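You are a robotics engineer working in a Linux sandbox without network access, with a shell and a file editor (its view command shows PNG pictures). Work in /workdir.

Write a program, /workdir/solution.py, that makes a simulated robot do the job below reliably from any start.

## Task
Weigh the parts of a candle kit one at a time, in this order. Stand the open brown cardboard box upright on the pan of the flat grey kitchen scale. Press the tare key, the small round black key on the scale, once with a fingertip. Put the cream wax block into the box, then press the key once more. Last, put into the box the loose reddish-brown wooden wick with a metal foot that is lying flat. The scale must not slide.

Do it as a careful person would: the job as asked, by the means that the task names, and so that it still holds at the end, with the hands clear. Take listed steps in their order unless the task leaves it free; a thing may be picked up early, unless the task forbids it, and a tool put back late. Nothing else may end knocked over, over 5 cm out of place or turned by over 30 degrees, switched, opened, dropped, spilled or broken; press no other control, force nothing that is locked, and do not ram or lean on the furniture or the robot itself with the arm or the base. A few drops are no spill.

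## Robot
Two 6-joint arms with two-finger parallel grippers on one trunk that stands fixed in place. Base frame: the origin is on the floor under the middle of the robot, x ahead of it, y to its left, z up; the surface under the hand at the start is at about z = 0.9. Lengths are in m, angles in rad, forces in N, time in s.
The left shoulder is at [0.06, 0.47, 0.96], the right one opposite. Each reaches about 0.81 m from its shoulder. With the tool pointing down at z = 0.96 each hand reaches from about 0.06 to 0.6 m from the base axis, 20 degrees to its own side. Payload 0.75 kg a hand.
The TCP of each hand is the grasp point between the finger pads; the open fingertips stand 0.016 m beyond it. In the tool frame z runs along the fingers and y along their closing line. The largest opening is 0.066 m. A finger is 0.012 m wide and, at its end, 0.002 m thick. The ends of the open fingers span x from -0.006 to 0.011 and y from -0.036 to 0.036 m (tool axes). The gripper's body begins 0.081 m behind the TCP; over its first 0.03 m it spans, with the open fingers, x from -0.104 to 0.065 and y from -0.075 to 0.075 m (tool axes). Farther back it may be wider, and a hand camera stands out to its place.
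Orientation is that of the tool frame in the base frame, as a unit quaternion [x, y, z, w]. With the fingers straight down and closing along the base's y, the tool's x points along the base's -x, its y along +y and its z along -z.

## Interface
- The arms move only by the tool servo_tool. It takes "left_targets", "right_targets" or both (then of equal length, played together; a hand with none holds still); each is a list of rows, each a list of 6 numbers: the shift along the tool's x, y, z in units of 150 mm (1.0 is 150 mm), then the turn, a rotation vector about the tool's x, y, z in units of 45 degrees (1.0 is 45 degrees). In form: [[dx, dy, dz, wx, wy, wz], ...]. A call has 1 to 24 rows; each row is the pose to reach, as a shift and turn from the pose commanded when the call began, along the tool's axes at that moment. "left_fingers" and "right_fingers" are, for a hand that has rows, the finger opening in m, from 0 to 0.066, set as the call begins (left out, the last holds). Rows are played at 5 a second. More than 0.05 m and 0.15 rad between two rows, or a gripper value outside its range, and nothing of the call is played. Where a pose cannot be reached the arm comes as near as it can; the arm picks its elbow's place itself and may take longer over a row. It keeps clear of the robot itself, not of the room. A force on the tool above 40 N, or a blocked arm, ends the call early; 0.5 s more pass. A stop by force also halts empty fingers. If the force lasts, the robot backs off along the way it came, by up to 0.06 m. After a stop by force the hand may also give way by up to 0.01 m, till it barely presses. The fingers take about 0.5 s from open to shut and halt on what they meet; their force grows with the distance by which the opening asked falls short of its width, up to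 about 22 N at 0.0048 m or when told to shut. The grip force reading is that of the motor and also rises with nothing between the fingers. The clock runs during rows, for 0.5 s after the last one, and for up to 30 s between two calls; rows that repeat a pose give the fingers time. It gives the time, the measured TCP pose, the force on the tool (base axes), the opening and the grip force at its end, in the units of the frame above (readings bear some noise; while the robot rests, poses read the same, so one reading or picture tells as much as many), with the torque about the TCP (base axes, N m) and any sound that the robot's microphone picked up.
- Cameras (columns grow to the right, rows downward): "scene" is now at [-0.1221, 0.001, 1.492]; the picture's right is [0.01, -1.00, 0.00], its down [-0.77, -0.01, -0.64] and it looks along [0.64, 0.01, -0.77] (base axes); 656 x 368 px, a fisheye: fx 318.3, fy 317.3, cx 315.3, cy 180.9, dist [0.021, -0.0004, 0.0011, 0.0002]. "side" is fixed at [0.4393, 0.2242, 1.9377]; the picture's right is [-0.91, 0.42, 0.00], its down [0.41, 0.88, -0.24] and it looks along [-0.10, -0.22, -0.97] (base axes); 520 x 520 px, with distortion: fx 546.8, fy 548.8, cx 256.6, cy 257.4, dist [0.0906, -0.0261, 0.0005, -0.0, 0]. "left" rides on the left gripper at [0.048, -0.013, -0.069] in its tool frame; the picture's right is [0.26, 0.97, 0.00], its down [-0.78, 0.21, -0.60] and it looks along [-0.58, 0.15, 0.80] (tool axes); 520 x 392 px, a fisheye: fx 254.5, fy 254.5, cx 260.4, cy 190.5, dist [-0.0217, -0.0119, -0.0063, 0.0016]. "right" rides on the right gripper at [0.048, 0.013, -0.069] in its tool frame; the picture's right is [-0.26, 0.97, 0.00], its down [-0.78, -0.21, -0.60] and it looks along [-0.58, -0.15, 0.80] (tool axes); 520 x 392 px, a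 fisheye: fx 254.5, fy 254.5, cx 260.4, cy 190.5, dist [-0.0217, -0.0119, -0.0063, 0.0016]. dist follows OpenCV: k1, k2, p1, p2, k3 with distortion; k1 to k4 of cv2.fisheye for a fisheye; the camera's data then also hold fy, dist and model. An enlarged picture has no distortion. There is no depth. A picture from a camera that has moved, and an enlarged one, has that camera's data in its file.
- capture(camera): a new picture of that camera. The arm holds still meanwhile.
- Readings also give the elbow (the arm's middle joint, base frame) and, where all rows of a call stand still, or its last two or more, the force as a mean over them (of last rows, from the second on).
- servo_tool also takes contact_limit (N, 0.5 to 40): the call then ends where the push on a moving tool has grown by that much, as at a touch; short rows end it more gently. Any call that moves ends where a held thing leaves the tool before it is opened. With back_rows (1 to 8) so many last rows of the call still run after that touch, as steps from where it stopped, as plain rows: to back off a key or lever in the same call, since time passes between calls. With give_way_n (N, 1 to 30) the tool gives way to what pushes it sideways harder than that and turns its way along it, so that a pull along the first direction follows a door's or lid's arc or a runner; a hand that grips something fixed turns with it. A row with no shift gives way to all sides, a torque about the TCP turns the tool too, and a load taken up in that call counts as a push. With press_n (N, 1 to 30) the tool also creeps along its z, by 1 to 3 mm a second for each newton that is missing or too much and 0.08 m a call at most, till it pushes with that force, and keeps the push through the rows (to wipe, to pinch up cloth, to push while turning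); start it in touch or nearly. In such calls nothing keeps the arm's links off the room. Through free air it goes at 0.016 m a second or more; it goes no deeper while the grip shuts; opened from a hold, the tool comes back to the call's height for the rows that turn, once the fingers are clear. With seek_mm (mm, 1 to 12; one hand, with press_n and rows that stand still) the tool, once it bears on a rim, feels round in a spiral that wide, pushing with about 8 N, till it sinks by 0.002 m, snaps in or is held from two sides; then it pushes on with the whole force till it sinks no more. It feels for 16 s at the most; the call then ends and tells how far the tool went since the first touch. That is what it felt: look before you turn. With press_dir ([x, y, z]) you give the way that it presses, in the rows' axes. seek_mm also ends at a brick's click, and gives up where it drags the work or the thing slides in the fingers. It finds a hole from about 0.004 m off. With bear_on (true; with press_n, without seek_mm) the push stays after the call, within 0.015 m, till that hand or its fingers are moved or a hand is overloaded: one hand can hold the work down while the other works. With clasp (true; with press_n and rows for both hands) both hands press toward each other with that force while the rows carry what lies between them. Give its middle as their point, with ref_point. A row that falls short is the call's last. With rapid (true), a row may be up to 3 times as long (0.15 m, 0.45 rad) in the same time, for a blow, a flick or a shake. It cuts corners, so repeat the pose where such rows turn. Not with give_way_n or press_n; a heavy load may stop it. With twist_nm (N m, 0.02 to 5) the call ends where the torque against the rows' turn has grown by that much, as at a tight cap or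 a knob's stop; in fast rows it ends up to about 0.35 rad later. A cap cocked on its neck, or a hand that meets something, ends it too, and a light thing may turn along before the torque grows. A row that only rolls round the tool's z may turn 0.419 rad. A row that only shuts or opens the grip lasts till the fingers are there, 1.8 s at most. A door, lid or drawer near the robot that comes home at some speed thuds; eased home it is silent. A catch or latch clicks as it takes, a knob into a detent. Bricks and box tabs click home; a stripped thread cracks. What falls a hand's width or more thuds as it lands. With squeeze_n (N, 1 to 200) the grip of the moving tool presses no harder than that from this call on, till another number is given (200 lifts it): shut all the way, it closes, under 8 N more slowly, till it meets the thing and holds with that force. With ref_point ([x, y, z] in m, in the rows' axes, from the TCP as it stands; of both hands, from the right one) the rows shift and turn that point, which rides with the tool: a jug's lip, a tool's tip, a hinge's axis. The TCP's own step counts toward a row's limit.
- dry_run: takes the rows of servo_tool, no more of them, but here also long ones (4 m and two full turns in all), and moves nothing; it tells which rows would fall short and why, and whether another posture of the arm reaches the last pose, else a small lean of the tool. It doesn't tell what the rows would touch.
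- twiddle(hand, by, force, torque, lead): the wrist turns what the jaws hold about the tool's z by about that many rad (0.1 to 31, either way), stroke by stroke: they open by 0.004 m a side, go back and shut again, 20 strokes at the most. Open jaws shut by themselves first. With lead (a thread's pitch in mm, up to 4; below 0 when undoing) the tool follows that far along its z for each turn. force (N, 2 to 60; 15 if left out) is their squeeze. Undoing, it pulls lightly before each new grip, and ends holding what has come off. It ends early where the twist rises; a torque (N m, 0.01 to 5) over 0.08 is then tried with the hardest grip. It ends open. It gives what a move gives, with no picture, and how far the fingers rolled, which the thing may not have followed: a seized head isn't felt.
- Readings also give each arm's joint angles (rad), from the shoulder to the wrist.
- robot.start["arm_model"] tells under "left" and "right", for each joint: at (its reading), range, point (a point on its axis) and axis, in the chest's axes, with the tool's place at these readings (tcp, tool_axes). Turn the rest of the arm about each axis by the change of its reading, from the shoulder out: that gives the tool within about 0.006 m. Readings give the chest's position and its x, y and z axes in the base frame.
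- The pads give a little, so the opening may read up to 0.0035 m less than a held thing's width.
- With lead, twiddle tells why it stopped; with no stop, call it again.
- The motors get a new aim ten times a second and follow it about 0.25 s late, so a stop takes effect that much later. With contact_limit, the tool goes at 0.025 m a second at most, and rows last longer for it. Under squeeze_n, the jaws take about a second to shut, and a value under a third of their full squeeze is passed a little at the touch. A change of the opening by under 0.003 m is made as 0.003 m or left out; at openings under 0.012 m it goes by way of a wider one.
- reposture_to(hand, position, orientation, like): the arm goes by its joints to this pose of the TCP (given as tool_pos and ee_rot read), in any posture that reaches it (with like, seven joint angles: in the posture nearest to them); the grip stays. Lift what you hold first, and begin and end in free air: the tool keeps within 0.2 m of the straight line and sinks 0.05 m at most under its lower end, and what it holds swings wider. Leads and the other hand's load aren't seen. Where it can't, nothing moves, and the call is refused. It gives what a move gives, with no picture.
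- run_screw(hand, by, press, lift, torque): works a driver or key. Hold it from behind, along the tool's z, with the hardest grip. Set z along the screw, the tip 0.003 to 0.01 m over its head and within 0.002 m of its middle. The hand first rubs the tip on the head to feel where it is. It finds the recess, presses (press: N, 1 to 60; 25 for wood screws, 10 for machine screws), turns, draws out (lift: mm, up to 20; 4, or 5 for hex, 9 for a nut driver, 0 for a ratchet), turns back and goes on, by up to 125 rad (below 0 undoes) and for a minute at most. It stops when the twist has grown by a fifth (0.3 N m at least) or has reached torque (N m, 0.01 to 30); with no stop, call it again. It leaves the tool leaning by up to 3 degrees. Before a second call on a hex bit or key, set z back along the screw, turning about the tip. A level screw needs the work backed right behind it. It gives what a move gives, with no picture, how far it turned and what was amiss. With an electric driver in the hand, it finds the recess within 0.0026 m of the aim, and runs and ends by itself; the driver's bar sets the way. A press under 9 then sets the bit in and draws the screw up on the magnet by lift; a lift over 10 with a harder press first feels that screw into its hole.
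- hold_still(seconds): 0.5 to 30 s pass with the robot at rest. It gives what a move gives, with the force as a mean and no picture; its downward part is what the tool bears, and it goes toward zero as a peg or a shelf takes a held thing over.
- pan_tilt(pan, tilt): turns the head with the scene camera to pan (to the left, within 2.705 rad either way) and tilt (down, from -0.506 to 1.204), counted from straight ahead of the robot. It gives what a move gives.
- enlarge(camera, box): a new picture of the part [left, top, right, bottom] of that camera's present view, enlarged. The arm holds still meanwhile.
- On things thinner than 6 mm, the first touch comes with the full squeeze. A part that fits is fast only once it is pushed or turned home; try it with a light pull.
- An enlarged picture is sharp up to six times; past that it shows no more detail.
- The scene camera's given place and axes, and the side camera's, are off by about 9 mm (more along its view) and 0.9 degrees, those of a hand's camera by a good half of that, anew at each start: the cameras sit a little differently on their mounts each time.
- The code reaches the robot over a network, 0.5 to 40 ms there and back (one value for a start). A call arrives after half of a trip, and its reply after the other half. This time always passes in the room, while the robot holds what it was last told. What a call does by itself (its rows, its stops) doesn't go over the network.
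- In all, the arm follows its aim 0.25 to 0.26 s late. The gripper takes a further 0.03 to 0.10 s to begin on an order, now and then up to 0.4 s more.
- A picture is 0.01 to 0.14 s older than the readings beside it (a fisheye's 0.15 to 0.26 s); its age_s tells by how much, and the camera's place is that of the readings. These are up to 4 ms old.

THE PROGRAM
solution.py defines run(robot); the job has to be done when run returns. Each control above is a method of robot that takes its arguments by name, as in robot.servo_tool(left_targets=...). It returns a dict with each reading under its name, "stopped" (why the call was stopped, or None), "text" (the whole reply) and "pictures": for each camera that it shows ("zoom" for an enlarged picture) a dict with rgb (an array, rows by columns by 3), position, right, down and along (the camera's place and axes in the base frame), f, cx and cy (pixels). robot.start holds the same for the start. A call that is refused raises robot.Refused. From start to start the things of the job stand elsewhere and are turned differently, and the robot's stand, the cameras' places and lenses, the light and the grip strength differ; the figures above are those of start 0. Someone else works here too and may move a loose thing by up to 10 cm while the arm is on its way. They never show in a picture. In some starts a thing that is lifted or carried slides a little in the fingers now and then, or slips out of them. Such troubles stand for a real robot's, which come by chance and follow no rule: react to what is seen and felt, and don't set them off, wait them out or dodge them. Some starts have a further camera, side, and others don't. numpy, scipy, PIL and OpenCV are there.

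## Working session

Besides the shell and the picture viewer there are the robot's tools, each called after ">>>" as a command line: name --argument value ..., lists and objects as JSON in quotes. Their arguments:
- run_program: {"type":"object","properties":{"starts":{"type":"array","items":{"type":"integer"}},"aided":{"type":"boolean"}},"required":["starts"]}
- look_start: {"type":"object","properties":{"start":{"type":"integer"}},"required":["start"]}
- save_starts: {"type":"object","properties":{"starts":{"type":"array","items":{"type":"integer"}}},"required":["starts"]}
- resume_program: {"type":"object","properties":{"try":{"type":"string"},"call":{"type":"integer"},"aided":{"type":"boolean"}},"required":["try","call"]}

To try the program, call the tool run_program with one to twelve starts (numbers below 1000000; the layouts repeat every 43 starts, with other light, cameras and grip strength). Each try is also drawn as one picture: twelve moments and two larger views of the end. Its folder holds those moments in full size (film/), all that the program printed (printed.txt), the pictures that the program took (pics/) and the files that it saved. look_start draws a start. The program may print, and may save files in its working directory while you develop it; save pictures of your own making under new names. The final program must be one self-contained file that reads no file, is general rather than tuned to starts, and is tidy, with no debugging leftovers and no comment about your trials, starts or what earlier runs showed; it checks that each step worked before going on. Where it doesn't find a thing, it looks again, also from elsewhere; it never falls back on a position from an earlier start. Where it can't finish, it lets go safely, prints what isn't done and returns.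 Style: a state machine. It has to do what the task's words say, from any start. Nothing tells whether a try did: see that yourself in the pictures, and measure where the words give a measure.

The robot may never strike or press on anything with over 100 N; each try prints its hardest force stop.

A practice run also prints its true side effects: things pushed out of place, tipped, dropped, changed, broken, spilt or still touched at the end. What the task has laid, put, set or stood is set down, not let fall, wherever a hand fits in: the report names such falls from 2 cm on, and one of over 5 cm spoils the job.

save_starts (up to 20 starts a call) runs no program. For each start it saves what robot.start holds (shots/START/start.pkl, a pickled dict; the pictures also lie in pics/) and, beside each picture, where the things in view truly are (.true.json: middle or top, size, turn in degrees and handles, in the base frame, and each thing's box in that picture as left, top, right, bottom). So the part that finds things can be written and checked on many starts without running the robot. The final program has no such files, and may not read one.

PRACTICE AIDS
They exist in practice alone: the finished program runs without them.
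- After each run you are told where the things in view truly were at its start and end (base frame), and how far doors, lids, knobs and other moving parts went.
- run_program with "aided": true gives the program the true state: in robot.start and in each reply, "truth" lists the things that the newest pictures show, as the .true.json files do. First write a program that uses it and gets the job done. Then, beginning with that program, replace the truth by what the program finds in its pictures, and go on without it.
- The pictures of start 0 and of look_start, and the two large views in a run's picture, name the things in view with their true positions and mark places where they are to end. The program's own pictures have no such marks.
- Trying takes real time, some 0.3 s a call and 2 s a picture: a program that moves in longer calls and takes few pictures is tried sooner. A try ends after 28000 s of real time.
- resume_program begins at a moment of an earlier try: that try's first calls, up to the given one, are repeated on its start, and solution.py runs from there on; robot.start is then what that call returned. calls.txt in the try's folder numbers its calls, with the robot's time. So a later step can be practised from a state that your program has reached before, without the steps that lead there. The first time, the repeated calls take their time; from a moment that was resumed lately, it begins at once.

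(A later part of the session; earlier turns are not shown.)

```bash
cd /workdir && cat dev/p1_geometry.py dev/p2_vision.py
```

```text
"""Weigh a candle kit: box on the scale, tare, wax into the box, tare, wick into the box.

The job is a state machine (class Job). Below it are
  - a map that holds the things' poses and the errors of the cameras and arms, fitted to outlines in pictures,
  - a planner that searches for hand poses that are in reach and clear of the things,
  - a driver that plays joint paths and makes up for the joints' friction.
Poses are 4 x 4 matrices, or stacks of them; lengths are in m and angles in rad.
"""
import math
from collections import Counter, namedtuple
from enum import Enum, auto

import cv2
import numpy as np
from numpy.linalg import inv, norm
from scipy.ndimage import map_coordinates
from scipy.spatial.transform import Rotation

# ---------------------------------------------------------------- sizes of the things and of the hand

TABLE = 0.9
BOX_SIDE, BOX_HEIGHT, BOX_WALL = 0.125, 0.09, 0.0025
SCALE_SIZE = np.array([0.17, 0.22, 0.018])
PAN_MIDDLE, PAN_SIZE = np.array([0.0, 0.018, 0.018]), np.array([0.146, 0.14])
KEY_TOP, KEY_RADIUS = np.array([0.055, -0.086, 0.021]), 0.009
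DISPLAY_MIDDLE, DISPLAY_SIZE = np.array([0.0, -0.086, 0.018]), np.array([0.06, 0.024])
WAX_SIZE, WAX_ROUNDING = np.array([0.07, 0.05, 0.028]), 0.0045
WICK_LENGTH, WICK_WIDTH, WICK_THICKNESS = 0.127, 0.0143, 0.001
FOOT_SIZE, FOOT_MIDDLE = np.array([0.002, 0.019, 0.015]), np.array([-0.0625, 0.0, 0.0])

OPEN = 0.066
FINGERTIP = np.array([0.0036, 0.0, 0.016])
PINCH = np.array([0.003, 0.0, 0.010])
# Cross-sections of a finger: z, then its span in x, then its span in y counted from the pad.
FINGER_SECTIONS = np.array([[16, -1.3, 8.6, 0, 1.65], [-15, -12.1, 14.8, 2.9, 15.1], [-27, -18.5, 19.5, 4, 21],
                            [-37, -23, 23.5, 5, 25], [-48, -28, 27, 6, 26.5], [-57, -21, 22, 6, 26.5],
                            [-72, -21, 21, 6, 26.5]]) / 1000


# ---------------------------------------------------------------- geometry

def shift(x=0.0, y=0.0, z=0.0):
    x, y, z = np.broadcast_arrays(x, y, z)
    pose = np.tile(np.eye(4), x.shape + (1, 1))
    pose[..., 0, 3], pose[..., 1, 3], pose[..., 2, 3] = x, y, z
    return pose


def turn(axis, angle):
    angle = np.asarray(angle, float)
    i, j = {"x": (1, 2), "y": (2, 0), "z": (0, 1)}[axis]
    pose = np.tile(np.eye(4), angle.shape + (1, 1))
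    pose[..., i, i] = pose[..., j, j] = np.cos(angle)
    pose[..., j, i], pose[..., i, j] = np.sin(angle), -np.sin(angle)
    return pose


def make_pose(rotation, position):
    pose = np.eye(4)
    pose[:3, :3], pose[:3, 3] = rotation, position
    return pose


def nudge(six):
    """The pose of a shift and a rotation vector."""
    six = np.array(six, float)
    pose = shift(six[..., 0], six[..., 1], six[..., 2])
    pose[..., :3, :3] = Rotation.from_rotvec(six[..., 3:]).as_matrix()
    return pose


def nudged(pose, six):
    """The pose shifted along, and turned on the spot about, its parent's axes."""
    return shift(*pose[:3, 3]) @ nudge(six) @ make_pose(pose[:3, :3], 0)


def six_of(pose):
    return np.r_[pose[:3, 3], Rotation.from_matrix(pose[:3, :3]).as_rotvec()]


def moved(pose, by):
    """The pose shifted along the base's axes."""
    by = np.asarray(by, float)
    return shift(by[..., 0], by[..., 1], by[..., 2]) @ pose


def apply(pose, points):
    return np.asarray(points) @ np.swapaxes(pose[..., :3, :3], -1, -2) + (
        pose[..., None, :3, 3] if pose.ndim > 2 else pose[:3, 3])


def unit(vectors):
    return vectors / (norm(vectors, axis=-1, keepdims=True) + 1e-12)


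def over(value, limit=0.0):
    return np.maximum(value - limit, 0.0)


def heading(pose):
    return math.atan2(pose[1, 0], pose[0, 0])


def wrap(angle, period=2 * math.pi):
    return (angle + period / 2) % period - period / 2


DOWN = turn("y", math.pi)


def leaning(azimuth, tilt, roll):
    """A tool that points down, leans out towards the azimuth, and has turned about the vertical by roll."""
    return turn("z", azimuth) @ turn("y", -tilt) @ turn("z", roll - azimuth) @ DOWN


def slant(azimuth, tilt):
    """The upward direction that leans back from the azimuth by tilt."""
    return np.stack([-np.sin(tilt) * np.cos(azimuth), -np.sin(tilt) * np.sin(azimuth), np.cos(tilt)], -1)


def corners(size, middle=(0, 0, 0)):
    signs = np.array([[i, j, k] for i in (-1, 1) for j in (-1, 1) for k in (-1, 1)])
    return signs * np.asarray(size) / 2 + middle


def frame_points(size, middle=(0, 0, 0), spacing=0.008):
    """Points along the twelve edges of a cuboid."""
    ends = corners(size, middle)
    pairs = [(a, a | bit) for a in range(8) for bit in (1, 2, 4) if not a & bit]
    lines = [np.linspace(ends[a], ends[b], 2 + int(norm(ends[a] - ends[b]) / spacing)) for a, b in pairs]
    return np.unique(np.concatenate(lines).round(5), axis=0)


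def finger_corners(opening, side, depths):
    x0, x1, y0, y1 = (np.interp(-np.asarray(depths), -FINGER_SECTIONS[:, 0], FINGER_SECTIONS[:, k]) for k in range(1, 5))
    return np.array([[x[n], side * (opening / 2 + y[n]), z] for n, z in enumerate(depths)
                     for x in (x0, x1) for y in (y0, y1)])


def finger_points(opening):
    return np.concatenate([finger_corners(opening, side, np.arange(0.016, -0.073, -0.008)) for side in (-1, 1)])


def body_points(camera_side):
    """The rail, the hand camera with its stalk, the wrist and the bracket opposite the camera."""
    camera = np.array([0.053, 0.013 * camera_side, -0.082])
    bracket = shift(-0.088, 0, -0.117) @ turn("y", 0.42)
    return np.concatenate([
        frame_points([0.044, 0.152, 0.025], [0, 0, -0.0845]),
        camera + 0.013 * np.r_[np.eye(3), -np.eye(3), unit(corners([1, 1, 1]))],
        np.linspace([0.022, 0, -0.085], camera, 5),
        frame_points([0.06, 0.058, 0.1], [-0.009, 0, -0.15], 0.02),
        apply(bracket, frame_points([0.05, 0.048, 0.028], spacing=0.012)),
        np.linspace([-0.04, 0, -0.105], [-0.064, 0, -0.11], 4)])


def cuboid_distance(points, size, middle=(0, 0, 0)):
    x, y, z = (np.abs(points[..., k] - np.float32(middle[k])) - np.float32(size[k] / 2) for k in range(3))
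    return np.sqrt(over(x) ** 2 + over(y) ** 2 + over(z) ** 2) + np.minimum(np.maximum(np.maximum(x, y), z), 0)


def wall_distance(points):
    across = np.abs(np.maximum(np.abs(points[..., 0]), np.abs(points[..., 1])) - (BOX_SIDE - BOX_WALL) / 2) - BOX_WALL / 2
    up = np.abs(points[..., 2] - BOX_HEIGHT / 2) - BOX_HEIGHT / 2
    return np.sqrt(over(across) ** 2 + over(up) ** 2) + np.minimum(np.maximum(across, up), 0)


def clearance(poses, points, things):
    """The least distance from points that ride on each pose to any of the things."""
    least = np.full(poses.shape[:-2], 1.0)
    for thing in things:
        local = apply((inv(thing.pose) @ poses).astype(np.float32), np.asarray(points, np.float32))
        least = np.minimum(least, thing.shape.distance(local).min(-1))
    return least


def lowest(poses, points):
    return (poses[..., 2, :3] @ points.T).min(-1) + poses[..., 2, 3]


def highest(poses, points):
    return (poses[..., 2, :3] @ points.T).max(-1) + poses[..., 2, 3]


class Kinematics:
    """One arm. Its angles: azimuth, upper arm from the vertical, elbow bend, forearm roll, wrist pitch, tool roll."""
    LOW = np.array([-2.0, -1.2, 0.0, -1.9, 0.3, -2.85])
    HIGH = np.array([2.0, 1.37, 2.7, 1.9, 2.12, 2.85])

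    def __init__(self, start, side):
        model = start["arm_model"][side]
        points = np.array(model["point"])
        self.shoulder = np.array(start["chest position"]) + points[1] @ np.array(start["chest axes"])
        self.upper, self.fore = norm(points[3] - points[1]), norm(points[5] - points[3])
        self.hand = norm(np.array(model["tcp"]) - points[5])

    def forward(self, q):
        q = np.moveaxis(np.asarray(q), -1, 0)
        return (shift(*self.shoulder) @ turn("z", q[0]) @ turn("y", q[1]) @ shift(z=self.upper) @ turn("y", q[2])
                @ shift(z=self.fore) @ turn("z", q[3]) @ turn("y", q[4]) @ turn("z", q[5]) @ shift(z=self.hand))

    def wrist(self, pose):
        return pose[..., :3, 3] - self.hand * pose[..., :3, 2] - self.shoulder

    def inverse(self, pose):
        wrist = self.wrist(pose)
        a, b = self.upper, self.fore
        azimuth = np.arctan2(wrist[..., 1], wrist[..., 0])
        bend = np.arccos(np.clip(((wrist ** 2).sum(-1) - a * a - b * b) / (2 * a * b), -1, 0.99))
        upper = (np.arctan2(np.hypot(wrist[..., 0], wrist[..., 1]), wrist[..., 2])
                 - np.arctan2(b * np.sin(bend), a + b * np.cos(bend)))
        rest = turn("y", -upper - bend) @ turn("z", -azimuth) @ pose
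        return np.stack([azimuth, upper, bend, np.arctan2(rest[..., 1, 2], rest[..., 0, 2]),
                         np.arccos(np.clip(rest[..., 2, 2], -1, 1)), np.arctan2(rest[..., 2, 1], -rest[..., 2, 0])], -1)

    def spare_reach(self, pose):
        return self.upper + self.fore - norm(self.wrist(pose), axis=-1)


# ---------------------------------------------------------------- pictures

def tint(colour):
    """Brightness, redness and yellowness of white-balanced colours. Shadows leave the last two alone."""
    level = colour.mean(-1)
    return level, (colour[..., 0] - colour[..., 1]) / (level + 0.02), (colour[..., 1] - colour[..., 2]) / (level + 0.02)


def looks_like(kind, colour):
    level, red, yellow = tint(colour)
    if kind == "box":
        return (level > 0.1) & (yellow > 0.16) & (red > 0.4 * yellow) & (red < 1.05 * yellow)
    if kind == "wick":
        return (level > 0.1) & (red > 0.19) & (red > 1.1 * yellow) & (red < 2.1 * yellow)
    if kind == "wax":
        return (level > 0.4) & (yellow > 0.06) & (yellow < 0.19) & (np.abs(red - 0.03) < 0.05)
    if kind == "display":
        return (level > 0.3) & (red < -0.055) & (yellow > 0.03)
    return (level < 0.36) & ((red + yellow) * level < 0.045)


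class View:
    """A picture, white-balanced on the bench top, with its lens and its camera's nominal pose."""
    ANGLES = np.linspace(0, 1.5, 1501)

    def __init__(self, picture, camera):
        self.camera = camera
        axes = np.column_stack([picture["right"], picture["down"], picture["along"]])
        self.nominal = make_pose(Rotation.from_matrix(axes).as_matrix(), picture["position"])
        self.focal = np.array([picture["f"], picture.get("fy", picture["f"])])
        self.centre = np.array([picture["cx"], picture["cy"]])
        if picture.get("model") == "fisheye":
            stretch = np.polyval(np.r_[np.asarray(picture["dist"])[::-1], 1], self.ANGLES ** 2)
            self.radius = np.maximum.accumulate(self.ANGLES * stretch)
        else:
            self.radius = np.tan(self.ANGLES)
        rgb = np.asarray(picture["rgb"], np.float32)
        self.size = np.array(rgb.shape[1::-1])
        self.colour = cv2.GaussianBlur(rgb / self.white(rgb), (0, 0), 0.8)

    @staticmethod
    def white(rgb):
        """The colour of the bench top: the bright, nearly neutral pixels."""
        pixels = rgb[::4, ::4].reshape(-1, 3)
        neutral = pixels[(pixels.min(1) > 0.8 * pixels.max(1)) & (pixels.min(1) > 70)]
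        if len(neutral) < 200:
            return np.full(3, 230, np.float32)
        level = neutral.mean(1)
        return np.median(neutral[(level >= np.percentile(level, 60)) & (level <= np.percentile(level, 92))], 0)

    def pixels(self, points):
        """Where points in the camera's frame appear."""
        off = np.hypot(points[..., 0], points[..., 1]) + 1e-12
        radius = np.interp(np.arctan2(off, points[..., 2]), self.ANGLES, self.radius)
        return self.centre + self.focal * points[..., :2] * (radius / off)[..., None]

    def rays(self, pixels):
        off = (np.asarray(pixels, float) - self.centre) / self.focal
        radius = norm(off, axis=-1, keepdims=True) + 1e-12
        angle = np.interp(radius, self.radius, self.ANGLES)
        return np.concatenate([off * np.sin(angle) / radius, np.cos(angle)], -1)

    def sample(self, pixels):
        """The colours at the pixels; black off the picture."""
        where = [pixels[..., 1], pixels[..., 0]]
        return np.stack([map_coordinates(self.colour[..., k], where, order=1) for k in range(3)], -1)

    def blobs(self, kind, least):
        """The contours of the patches of a colour that have at least so many pixels."""
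        mask = cv2.morphologyEx(looks_like(kind, self.colour).astype(np.uint8), cv2.MORPH_OPEN, np.ones((3, 3)))
        contours = cv2.findContours(mask, cv2.RETR_EXTERNAL, cv2.CHAIN_APPROX_NONE)[0]
        return [contour[:, 0] for contour in contours if cv2.contourArea(contour) >= least]


class Outline:
    """A convex part of one colour: its corners, the radius that rounds them, and corners that aren't its true end."""

    def __init__(self, kind, points, rounding=0.0, open_end=None):
        self.kind, self.points, self.rounding = kind, np.asarray(points), rounding
        self.open_end = np.zeros(len(self.points), bool) if open_end is None else open_end(self.points)

    def rim(self, view, pose):
        """Samples of the silhouette at a pose in the camera's frame: their edges' ends, pixels and outward normals."""
        points = apply(pose, self.points)
        middle = unit(points.mean(0))
        across = unit(np.cross(middle, [0.3, 1, 0.1]))
        flat = points @ np.column_stack([across, np.cross(middle, across)]) / np.maximum(points @ middle, 1e-3)[:, None]
        hull = cv2.convexHull(flat.astype(np.float32), returnPoints=False)[:, 0]
        ends, shares = [], []
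        for a, b in zip(hull, np.roll(hull, -1)):
            if not (self.open_end[a] and self.open_end[b]):
                count = int(np.clip(norm(np.diff(view.pixels(points[[a, b]]), axis=0)) / 4, 1, 40))
                ends += [(a, b) if np.cross(points[a], points[b]) @ middle < 0 else (b, a)] * count
                shares += list((np.arange(count) + 0.5) / count)
        ends, shares = np.array(ends), np.array(shares)[:, None]
        first, second = points[ends[:, 0]], points[ends[:, 1]]
        outward = unit(np.cross(first, second))
        spots = first + shares * (second - first) + self.rounding * outward
        pixels = view.pixels(spots)
        normals = unit(view.pixels(spots + 1e-4 * unit(second - first)) - pixels)[:, ::-1] * [1, -1]
        normals *= np.sign((normals * (view.pixels(spots + 1e-4 * outward) - pixels)).sum(-1, keepdims=True))
        return ends, norm(spots, axis=-1), pixels, normals

    def trace(self, view, pose, reach):
        """Looks for the silhouette within so many pixels. Returns the Edges found."""
        ends, distances, pixels, normals = self.rim(view, pose)

        def colours(offsets):
            return view.sample(pixels[:, None] + normals[:, None] * offsets[..., None])

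        steps = np.arange(-reach - 4, reach + 5.0)
        inside = looks_like(self.kind, colours(steps))
        windows = np.lib.stride_tricks.sliding_window_view(inside, 9, axis=1)
        scores = windows @ (np.array([1, 1, 1, 1, 0, -1, -1, -1, -1]) / 4) - 0.1 * np.abs(steps[4:-4]) / reach
        offsets = steps[4 + scores.argmax(1)]
        dark = self.kind in ("key", "finger")
        for _ in range(3):
            profile = colours(offsets[:, None] + np.linspace(-3.5, 3.5, 15))
            inner, outer = profile[:, :2].mean(1), profile[:, -2:].mean(1)
            contrast = inner - outer
            weights = contrast - (0.0 if dark else 0.85) * contrast.mean(-1, keepdims=True)
            cover = ((profile - outer[:, None]) * weights[:, None]).sum(-1) / ((contrast * weights).sum(-1)[:, None] + 1e-9)
            offsets = offsets + 7.5 * (np.clip(cover, -0.2, 1.2).mean(1) - 0.5)
        found = (scores.max(1) > 0.6) & looks_like(self.kind, inner) & ~looks_like("black", outer)
        if dark:
            found &= (contrast.mean(-1) < -0.12) & (inner.max(-1) > 0.02)
        beside = colours(np.array([-3.0, 3.0]))
        hidden = looks_like("black", beside)[:, 1:].any(1) if dark else looks_like("black", beside).any(1)
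        rays = view.rays(pixels + normals * offsets[:, None])
        return Edges(self, view, ends[found], distances[found], rays[found], int((~hidden & ~found).sum()), len(found))


class Edges:
    """Rays to points on a silhouette, with the corners of the edge that each belongs to."""

    def __init__(self, outline, view, ends, distances, rays, missing, wanted):
        self.outline, self.ends, self.distances, self.rays = outline, ends, distances, rays
        self.missing, self.wanted, self.focal = missing, wanted, view.focal[0]

    def misfit(self, poses):
        """By how many pixels the rays pass outside the silhouette, for a stack of poses in the camera's frame."""
        points = apply(poses, self.outline.points)
        outward = unit(np.cross(points[:, self.ends[:, 0]], points[:, self.ends[:, 1]]))
        return self.focal * ((outward * self.rays).sum(-1) - self.outline.rounding / self.distances)

    def quality(self, agreeing):
        """The share of the silhouette that so many fitting points make; 0 unless they are most of what is in sight."""
        convincing = agreeing >= max(0.62 * (len(self.rays) + self.missing), 0.2 * self.wanted)
        return agreeing / self.wanted if convincing else 0.0


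# ---------------------------------------------------------------- shapes

class Shape:
    """One way for a thing to rest, in a frame whose z is up and whose y runs across the place to grip it."""

    def __init__(self, outlines, points, distance, width=0.0, slope=0.0):
        self.outlines, self.points, self.distance, self.width = outlines, points, distance, width
        self.rest = shift(z=-lowest(turn("y", slope), points)) @ turn("y", slope)


Thing = namedtuple("Thing", "shape pose")
KEY_RING = turn("z", np.arange(16) * math.pi / 8)[:, :3, 0] * KEY_RADIUS


def box_shape():
    size, middle = [BOX_SIDE, BOX_SIDE, BOX_HEIGHT], [0, 0, BOX_HEIGHT / 2]
    return Shape([Outline("box", corners(size, middle))], frame_points(size, middle, 0.02), wall_distance, BOX_WALL)


def scale_shape():
    middle = [0, 0, SCALE_SIZE[2] / 2]
    key = np.concatenate([KEY_TOP + 1.02 * KEY_RING - [0, 0, depth] for depth in (0.0005, 0.003)])
    return Shape([Outline("display", corners([*DISPLAY_SIZE, 0.0002], DISPLAY_MIDDLE)), Outline("key", key)],
                 corners(SCALE_SIZE, middle), lambda points: cuboid_distance(points, SCALE_SIZE, middle))


def wax_shape(axes):
    size = WAX_SIZE[axes]
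    return Shape([Outline("wax", corners(size - 2 * WAX_ROUNDING), WAX_ROUNDING)], frame_points(size, spacing=0.014),
                 lambda points: cuboid_distance(points, size), size[1])


def wick_shape(axes):
    strip, foot = np.array([WICK_LENGTH, WICK_WIDTH, WICK_THICKNESS])[axes], FOOT_SIZE[axes]
    wood = Outline("wick", corners(strip - [0.004, 0, 0], [0.002, 0, 0]), open_end=lambda points: points[:, 0] < 0)
    return Shape([wood], np.r_[frame_points(strip, spacing=0.016), corners(foot, FOOT_MIDDLE)],
                 lambda points: np.minimum(cuboid_distance(points, strip), cuboid_distance(points, foot, FOOT_MIDDLE)),
                 strip[1], (foot[2] - strip[2]) / 2 / WICK_LENGTH)


SHAPES = {"box": [box_shape()],
          "scale": [scale_shape()],
          "wax": [wax_shape([0, 1, 2]), wax_shape([0, 2, 1]), wax_shape([1, 2, 0])],
          "wick": [wick_shape([0, 1, 2]), wick_shape([0, 2, 1])]}


def finger_outlines(opening):
    return [Outline("finger", finger_corners(opening, side, FINGER_SECTIONS[:2, 0]),
                    open_end=lambda points: points[:, 2] < 0) for side in (-1, 1)]
```

```bash
cd /workdir && cat dev/p3_map.py dev/p5_arm.py dev/debug.py
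```

```text
# ---------------------------------------------------------------- the map

def sigmas(position, degrees):
    """Standard deviations of a shift (given in mm) and a turn."""
    return np.r_[np.broadcast_to(position, 3) / 1000, np.radians(np.broadcast_to(degrees, 3))]


class Map:
    """A Kalman filter over the things' poses and the errors of the cameras and arms, in blocks of six numbers."""
    WANDER = sigmas(1.3, 0.35)

    def __init__(self, arms):
        self.arms = arms
        self.blocks, self.state, self.covariance = {}, np.zeros(0), np.zeros((0, 0))
        self.shapes, self.anchors, self.holders, self.last_angles = {}, {}, {}, {}
        self.reset("scene", sigmas([5, 5, 9], 0.55))
        for side, arm in arms.items():
            self.reset((side, "joints"), np.radians([1.5, 1.5, 1.5, 3.0, 2.0, 3.0]))
            self.reset((side, "base"), sigmas(4, 0.9))
            self.reset((side, "mount"), sigmas([3.5, 3.5, 6.5], 0.4))
            self.reset((side, "wander"), self.WANDER)
            self.last_angles[side] = arm.angles

    def reset(self, name, deviations):
        if name not in self.blocks:
            self.blocks[name] = slice(len(self.state), len(self.state) + 6)
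            self.state, self.covariance = np.pad(self.state, (0, 6)), np.pad(self.covariance, (0, 6))
        block = self.blocks[name]
        self.state[block] = self.covariance[block] = self.covariance[:, block] = 0
        self.covariance[block, block] = np.diag(deviations ** 2)

    def loosen(self, name, deviations):
        self.covariance[self.blocks[name], self.blocks[name]] += np.diag(deviations ** 2)

    def place(self, name, thing, deviations, holder=None):
        """Enters a thing at a pose in the base frame or, with a holder, in the frame of that side's tool."""
        self.shapes[name], self.anchors[name], self.holders[name] = thing.shape, thing.pose, holder
        self.reset(name, deviations)

    def forget(self, name):
        self.anchors.pop(name, None)

    def part(self, name, state=None):
        return (self.state if state is None else state)[..., self.blocks[name]]

    def base_error(self, side, state=None):
        shoulder = self.arms[side].chain.shoulder
        return shift(*shoulder) @ nudge(self.part((side, "base"), state)) @ shift(*-shoulder)

    def tool(self, side, angles=None, state=None):
        """Where a tool truly is at these joint readings."""
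        angles = self.arms[side].angles if angles is None else angles
        return (self.base_error(side, state) @ self.arms[side].chain.forward(angles + self.part((side, "joints"), state))
                @ nudge(self.part((side, "wander"), state)))

    def uncorrected(self, side, poses):
        return inv(self.base_error(side)) @ poses @ inv(nudge(self.part((side, "wander"))))

    def angles_for(self, side, poses):
        """The joint readings at which a tool truly has these poses."""
        return self.arms[side].chain.inverse(self.uncorrected(side, poses)) - self.part((side, "joints"))

    def anchored(self, name, state=None):
        return nudged(self.anchors[name], self.part(name, state))

    def pose(self, name, state=None):
        holder = self.holders[name]
        return self.anchored(name, state) if holder is None else self.tool(holder, None, state) @ self.anchored(name, state)

    def things(self):
        """The things that aren't in a hand."""
        return {name: Thing(self.shapes[name], self.pose(name)) for name in self.anchors if self.holders[name] is None}

    def copy(self):
        twin = Map.__new__(Map)
        twin.__dict__ = {key: value.copy() for key, value in self.__dict__.items()}
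        return twin

    def mount(self, side, state=None):
        return self.arms[side].camera @ nudge(self.part((side, "mount"), state))

    def camera(self, view, state=None):
        if view.camera == "scene":
            return view.nominal @ nudge(self.part("scene", state))
        arm = self.arms[view.camera]
        return self.tool(arm.side, arm.chain.inverse(view.nominal @ inv(arm.camera)), state) @ self.mount(arm.side, state)

    def in_camera(self, view, name, state=None):
        if name == "fingers":
            return inv(self.mount(view.camera, state))
        if self.holders[name] == view.camera:
            return inv(self.mount(view.camera, state)) @ self.anchored(name, state)
        return inv(self.camera(view, state)) @ self.pose(name, state)

    def pixels(self, view, points):
        return view.pixels(apply(inv(self.camera(view)), points))

    def age(self):
        """Lets each arm's error at its last posture fade with the way that it has gone since."""
        for side, arm in self.arms.items():
            kept = math.exp(-norm((arm.angles - self.last_angles[side]) * [1, 1, 0.7, 0.5, 0.5, 0.3]) / 0.6)
            block = self.blocks[side, "wander"]
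            self.state[block] *= kept
            self.covariance[block] *= kept
            self.covariance[:, block] *= kept
            self.loosen((side, "wander"), self.WANDER * math.sqrt(1 - kept ** 2))
            self.last_angles[side] = arm.angles

    def observe(self, view, name, outlines=None):
        """Fits a thing's outlines to a picture and learns from those that fit. Returns the share of them that fits."""
        if outlines is None:
            outlines = finger_outlines(self.arms[view.camera].opening) if name == "fingers" else self.shapes[name].outlines
        self.age()
        self.reset("picture", sigmas(0.3, 0.06))
        millimetre = 0.001 * view.focal[0] / norm(self.in_camera(view, name)[:3, 3])
        self.reset("fringe", np.full(6, 0.3 + 0.2 * millimetre))
        information = inv(self.covariance)
        probes = np.r_[np.zeros((1, len(self.state))), 1e-6 * np.eye(len(self.state))]

        def relative(states):
            return nudge(self.part("picture", states)) @ self.in_camera(view, name, states)

        state = self.state.copy()
        pixels = view.pixels(apply(relative(state + probes), outlines[0].points))
        if not (np.abs(pixels[0] - view.size / 2) < view.size / 2).all(-1).any():
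            return 0.0
        slopes = (pixels[1:] - pixels[0]).reshape(len(state), -1) / 1e-6
        doubt = np.clip(3 * np.sqrt(np.median((slopes * (self.covariance @ slopes)).sum(0))), 4, 50)
        for reach in [round(doubt * 0.6 ** k) for k in range(-1, 7) if doubt * 0.6 ** k > 3] + [3, 3]:
            traced = [outline.trace(view, relative(state), reach) for outline in outlines]
            if sum(len(edges.rays) for edges in traced) < 10:
                return 0.0
            for _ in range(3):
                poses, fringes = relative(state + probes), self.part("fringe", state + probes)
                parts = [edges.misfit(poses) - fringes[:, k, None] for k, edges in enumerate(traced)]
                misfits = np.concatenate(parts, 1)
                slopes = (misfits[1:] - misfits[0]) / 1e-6
                weights = min(1.0, 60 / misfits.shape[1]) / (max(0.7, reach / 4) ** 2 + misfits[0] ** 2)
                normal = information + (slopes * weights) @ slopes.T
                state = state - np.linalg.solve(normal, information @ (state - self.state) + slopes @ (weights * misfits[0]))
        shares = [edges.quality((np.abs(part[0]) < 1.0 + 0.4 * millimetre).sum()) for edges, part in zip(traced, parts)]
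        surprise = (state - self.state) @ information @ (state - self.state)
        FIT[:] = [[(int((np.abs(part[0]) < 1.0 + 0.4 * millimetre).sum()), len(e.rays) + e.missing, e.wanted) for e, part in zip(traced, parts)], round(float(surprise)), round(float(np.median(np.abs(misfits[0]))), 2)]  # DEBUG
        fitting = [outline for outline, share in zip(outlines, shares) if share]
        if len(fitting) < len(outlines):
            return self.observe(view, name, fitting) * len(fitting) / len(outlines) if fitting else 0.0
        if surprise > 35:
            return 0.0
        covariance = inv(normal)
        self.state, self.covariance = state, (covariance + covariance.T) / 2
        return float(np.mean(shares))


# ---------------------------------------------------------------- finding things

def candidates(view, camera, name, ground):
    """Resting things that explain a patch of their colour, the best first. ground(position) is the height below."""
    eye = camera[:3, 3]
    directions = turn("z", np.arange(24) * math.pi / 12)[:, :2, 0]
    yaws = turn("z", np.arange(90) * math.pi / 45)

    def cast(rays, height):
        return eye[:2] + rays[..., :2] * (height - eye[2]) / np.minimum(rays[..., 2:], -1e-3)

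    found = []
    for contour in view.blobs(SHAPES[name][0].outlines[0].kind, 60):
        rays = view.rays(contour) @ camera[:3, :3].T
        for rank, shape in enumerate(SHAPES[name]):
            outline = shape.outlines[0]
            size = norm(np.ptp(outline.points, axis=0))
            floor = TABLE if name == "scale" else ground(cast(rays, TABLE + SCALE_SIZE[2]).mean(0))
            height = floor + outline.points[:, 2].mean() + shape.rest[2, 3]
            patch = cast(rays, height)
            middle = patch.mean(0)
            if not (0.15 < middle[0] < 0.9 and abs(middle[1]) < 0.8 and 0.4 < norm(np.ptp(patch, axis=0)) / size < 2):
                continue
            extent = (patch @ directions.T).max(0)
            poses = shift(*middle, floor) @ yaws @ shape.rest
            for _ in range(4):
                shadow = cast(apply(poses, outline.points) - eye, height)
                misfit = extent - (shadow @ directions.T).max(1) - outline.rounding
                poses = moved(poses, np.pad(misfit @ directions / 12, ((0, 0), (0, 1))))
            scores = np.abs(misfit).mean(1) / size + 0.015 * rank
            best = scores.argmin()
            if scores[best] < 0.1:
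                both_ways = [poses[best], poses[(best + 45) % 90]] if name in ("scale", "wick") else [poses[best]]
                pose = min(both_ways, key=lambda pose: end_brightness(view, inv(camera) @ pose, name))
                found.append((scores[best], Thing(shape, pose)))
    return [thing for _, thing in sorted(found, key=lambda entry: entry[0])]


def end_brightness(view, pose, name):
    """How bright it is where the dark end of a thing would be: the scale's key, or the wick's foot with its shadow."""
    foot = [frame_points([0.004, width, 0.014], FOOT_MIDDLE - [0.001, 0, 0], 0.003) for width in (0.01, 0.022)]
    points = KEY_TOP + 0.7 * KEY_RING if name == "scale" else np.concatenate(foot)
    colours = view.sample(view.pixels(apply(pose, points)))
    return np.where(looks_like("wick", colours), 0.9, colours.mean(-1)).mean()


class Clutter:
    """How high other things on the bench can be at most: whatever is seen against bare bench is empty space."""
    CELL, ORIGIN, SHAPE, TOP = 0.01, np.array([0.1, -0.85]), (85, 150), 0.24

    def __init__(self, view, camera, things):
        smooth = cv2.GaussianBlur(view.colour, (0, 0), 1.0)
        level, red, yellow = tint(smooth)
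        contrast = cv2.morphologyEx(level, cv2.MORPH_GRADIENT, np.ones((3, 3)))
        taken = ((level < 0.55) | (np.hypot(red, yellow) > 0.045) | (contrast > 0.05)).astype(np.uint8)
        for shape, pose in things:
            hull = cv2.convexHull(view.pixels(apply(inv(camera) @ pose, shape.points)).astype(np.int32))
            cv2.fillConvexPoly(taken, hull, 0)
            cv2.polylines(taken, [hull], True, 0, int(0.035 * view.focal[0]))
        taken = cv2.morphologyEx(cv2.morphologyEx(taken, cv2.MORPH_CLOSE, np.ones((13, 13))), cv2.MORPH_OPEN, np.ones((5, 5)))
        cells = np.stack(np.meshgrid(*map(np.arange, self.SHAPE), np.arange(0.0, self.TOP / self.CELL), indexing="ij"), -1)
        pixels = view.pixels(apply(inv(camera), cells * self.CELL + [*self.ORIGIN, TABLE + 0.003]))
        blocked = map_coordinates(taken, [pixels[..., 1], pixels[..., 0]], order=0, cval=1)
        self.heights = np.cumprod(blocked, -1).sum(-1) * self.CELL
        self.room = cv2.distanceTransform((self.heights == 0).astype(np.uint8), cv2.DIST_L2, 5) * self.CELL
        self.taken = taken  # DEBUG

    def lookup(self, grid, points):
        cells = np.clip(((points[..., :2] - self.ORIGIN) / self.CELL + 0.5).astype(int), 0, np.array(self.SHAPE) - 1)
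        return grid[cells[..., 0], cells[..., 1]]

    def depth(self, poses, points):
        """How far points that ride on each pose dip, at most, into space that may be taken."""
        placed = apply(poses, points)
        return over(TABLE + self.lookup(self.heights, placed) - placed[..., 2]).max(-1)


# ---------------------------------------------------------------- moving

class Setback(Exception):
    """A step did not go as planned."""


class Arm:
    """Plays joint paths on one arm. Its joints lag their aims by their sag, and by friction against the way they turn."""
    SAG = np.array([0.5, 11, 5, 0.5, 1, 0]) / 1000
    FRICTION = np.array([2.8, 14, 7, 3, 4, 3.3]) / 1000
    ROW_UNITS = np.repeat([0.15, math.pi / 4], 3)

    def __init__(self, robot, side):
        self.robot, self.side, self.chain = robot, side, Kinematics(robot.start, side)
        self.read(robot.start)
        self.camera = inv(self.chain.forward(self.angles)) @ View(robot.start["pictures"][side], side).nominal
        self.body = body_points(np.sign(self.camera[1, 3]))
        self.friction, self.ways = self.FRICTION.copy(), np.zeros(6)
        self.aim = self.angles - self.lag(self.angles, 0)

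    def read(self, reply):
        rotation = Rotation.from_quat(reply[f"{self.side}_ee_rot"]).as_matrix()
        self.angles = self.chain.inverse(make_pose(rotation, reply[f"{self.side}_tool_pos"]))
        self.opening = reply[f"{self.side}_grip_width"]
        self.reply = reply

    def lag(self, angles, ways):
        load = np.sin(angles[..., 1:2]) * [0, 1, 0, 0, 0, 0]
        return self.SAG + 0.018 * load - ways * self.friction * (1 + 0.7 * load)

    def play(self, aims, **options):
        """One row for each aim."""
        for first in range(0, len(aims), 24):
            part = aims[first:first + 24]
            rows = [(six_of(row) / self.ROW_UNITS).tolist() for row in inv(self.chain.forward(self.aim)) @ self.chain.forward(part)]
            self.read(self.robot.servo_tool(**{f"{self.side}_targets": rows}, **options))
            self.aim = part[-1].copy()
            if self.reply["stopped"]:
                self.aim, self.ways = self.angles - self.lag(self.angles, 0), np.zeros(6)
                raise Setback(f"the {self.side} arm was stopped ({self.reply['stopped']})")

    def grip(self, opening, **options):
        self.play(np.tile(self.aim, (4, 1)), **{f"{self.side}_fingers": float(opening)}, **options)

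    def timed(self, aims, pace):
        """Aims along a line of aims, eased in and out, at most pace apart at the tool."""
        dense = np.concatenate([aims[:1]] + [np.linspace(a, b, 13)[1:] for a, b in zip(aims, aims[1:])])
        poses = self.chain.forward(dense)
        steps = inv(poses[:-1]) @ poses[1:]
        turns = Rotation.from_matrix(steps[:, :3, :3]).magnitude()
        way = np.r_[0, np.cumsum(np.maximum(norm(steps[:, :3, 3], axis=1), 0.3 * turns) + 1e-9)]
        count = math.ceil(way[-1] / pace)
        speeds = np.minimum(np.minimum(np.arange(count + 3), np.arange(count + 3)[::-1]) + 0.5, 2.5) ** 1.5
        speeds = speeds if count > 2 else np.ones(count)
        marks = way[-1] * np.cumsum(speeds) / speeds.sum()
        return np.stack([np.interp(marks, way, column) for column in dense.T], 1)

    def follow(self, path, pace, free=True, relax=True):
        """Takes the readings along a path of joint angles. In free air, what they miss it by corrects the lags."""
        path = np.vstack([self.angles, path])
        steps = np.diff(path, axis=0)
        ways = np.sign(steps) * (np.abs(steps) > 1e-4)
        legs = np.stack([path[:-1] - self.lag(path[:-1], ways), path[1:] - self.lag(path[1:], ways)], 1)[np.any(ways, 1)]
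        if not len(legs):
            return
        aims = self.timed(np.vstack([self.aim, legs.reshape(-1, 6)]), pace)
        rest = [path[-1] - self.lag(path[-1], 0)] if relax else []
        self.play(np.vstack([aims, aims[-1], aims[-1], *rest]))
        last = np.where(ways[-1] != 0, ways[-1], self.ways)
        if free:
            miss = self.angles - path[-1]
            turned = (last * self.ways < 0) & (np.abs(steps[-1]) > 2 * self.friction) & (norm(path[-1] - path[0]) < 0.5)
            change = np.clip(self.friction - turned * 0.2 * last * miss, 0.4 * self.FRICTION, 2 * self.FRICTION) - self.friction
            self.friction += change
            self.aim += miss - last * change
        self.ways = last


# development only
import time as _time
np.set_printoptions(precision=1, suppress=True, linewidth=220)
FIT, _LOG, _S = [], [], dict(n=0, truth={}, line="")
def trace(*a):
    if _S["line"]: _LOG.append(_S["line"]); _S["line"] = ""
    _LOG.append(" ".join(str(x) for x in a)); open("trace.txt", "w").write("\n".join(_LOG) + "\n")
def describe(p):
    t = lambda T: round(math.degrees(math.acos(-T[2, 2])))
    o = f"{p.arm.side} cost {p.cost:.1f}"
    for k in ("take", "put", "press"):
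        if hasattr(p, k): o += f" {k} tilt {t(getattr(p, k).pose)}"
    if hasattr(p, "fall"): o += f" fall {p.fall * 1000:.0f}"
    if getattr(p, "onward", None): o += " RELAY"
    return o + " " + " ".join(f"{x:.3f}".rstrip("0") for x in p.parameters)
class spy:
    def __init__(s, robot): s.r, s.start, s.Refused = robot, robot.start, robot.Refused
    def __getattr__(s, k):
        def f(**a):
            r = getattr(s.r, k)(**a); _S["n"] += 1
            if r.get("pictures"): _S["truth"] = {t["name"]: t for t in r.get("truth") or []}
            extra = [l for l in r["text"].split("\n") if not l.startswith(("left", "right", "time", "chest", "head"))] if k == "servo_tool" else []
            if extra or r["stopped"]: trace("  !!", _S["n"], r["stopped"], extra)
            return r
        return f
_observe, _NAMES = Map.observe, dict(box="open gift box", scale="kitchen scale", wax="wax block", wick="spare wooden wick")
def _traced(self, view, name, outlines=None):
    if outlines is not None: return _observe(self, view, name, outlines)
    FIT[:] = []; share = _observe(self, view, name)
    if FIT or share:
        if _S.get("view") is not view:
            if _S["line"]: trace("");  _LOG.pop()
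            _S["view"] = view; _S["line"] = f"    #{_S['n']} {view.camera}:"
        o = f" {name} {share:.2f}"
        if name != "fingers" and (not share or FIT[1] > 12): o += f" {FIT}".replace(" ", "")
        t = _S["truth"].get(_NAMES.get(name))
        if t and share:
            T = self.pose(name); c = apply(T, [0, 0, dict(box=.045, scale=.009).get(name, 0)])
            o += " e" + str(np.round((c - t["centre"]) * 1000).astype(int).tolist()).replace(" ", "")
            if self.holders[name]: o += f" tilt {math.degrees(math.acos(min(1, T[2, 2]))):.0f}/{t['tilt']}"
        _S["line"] += o + " |"
    return share
Map.observe = _traced
```

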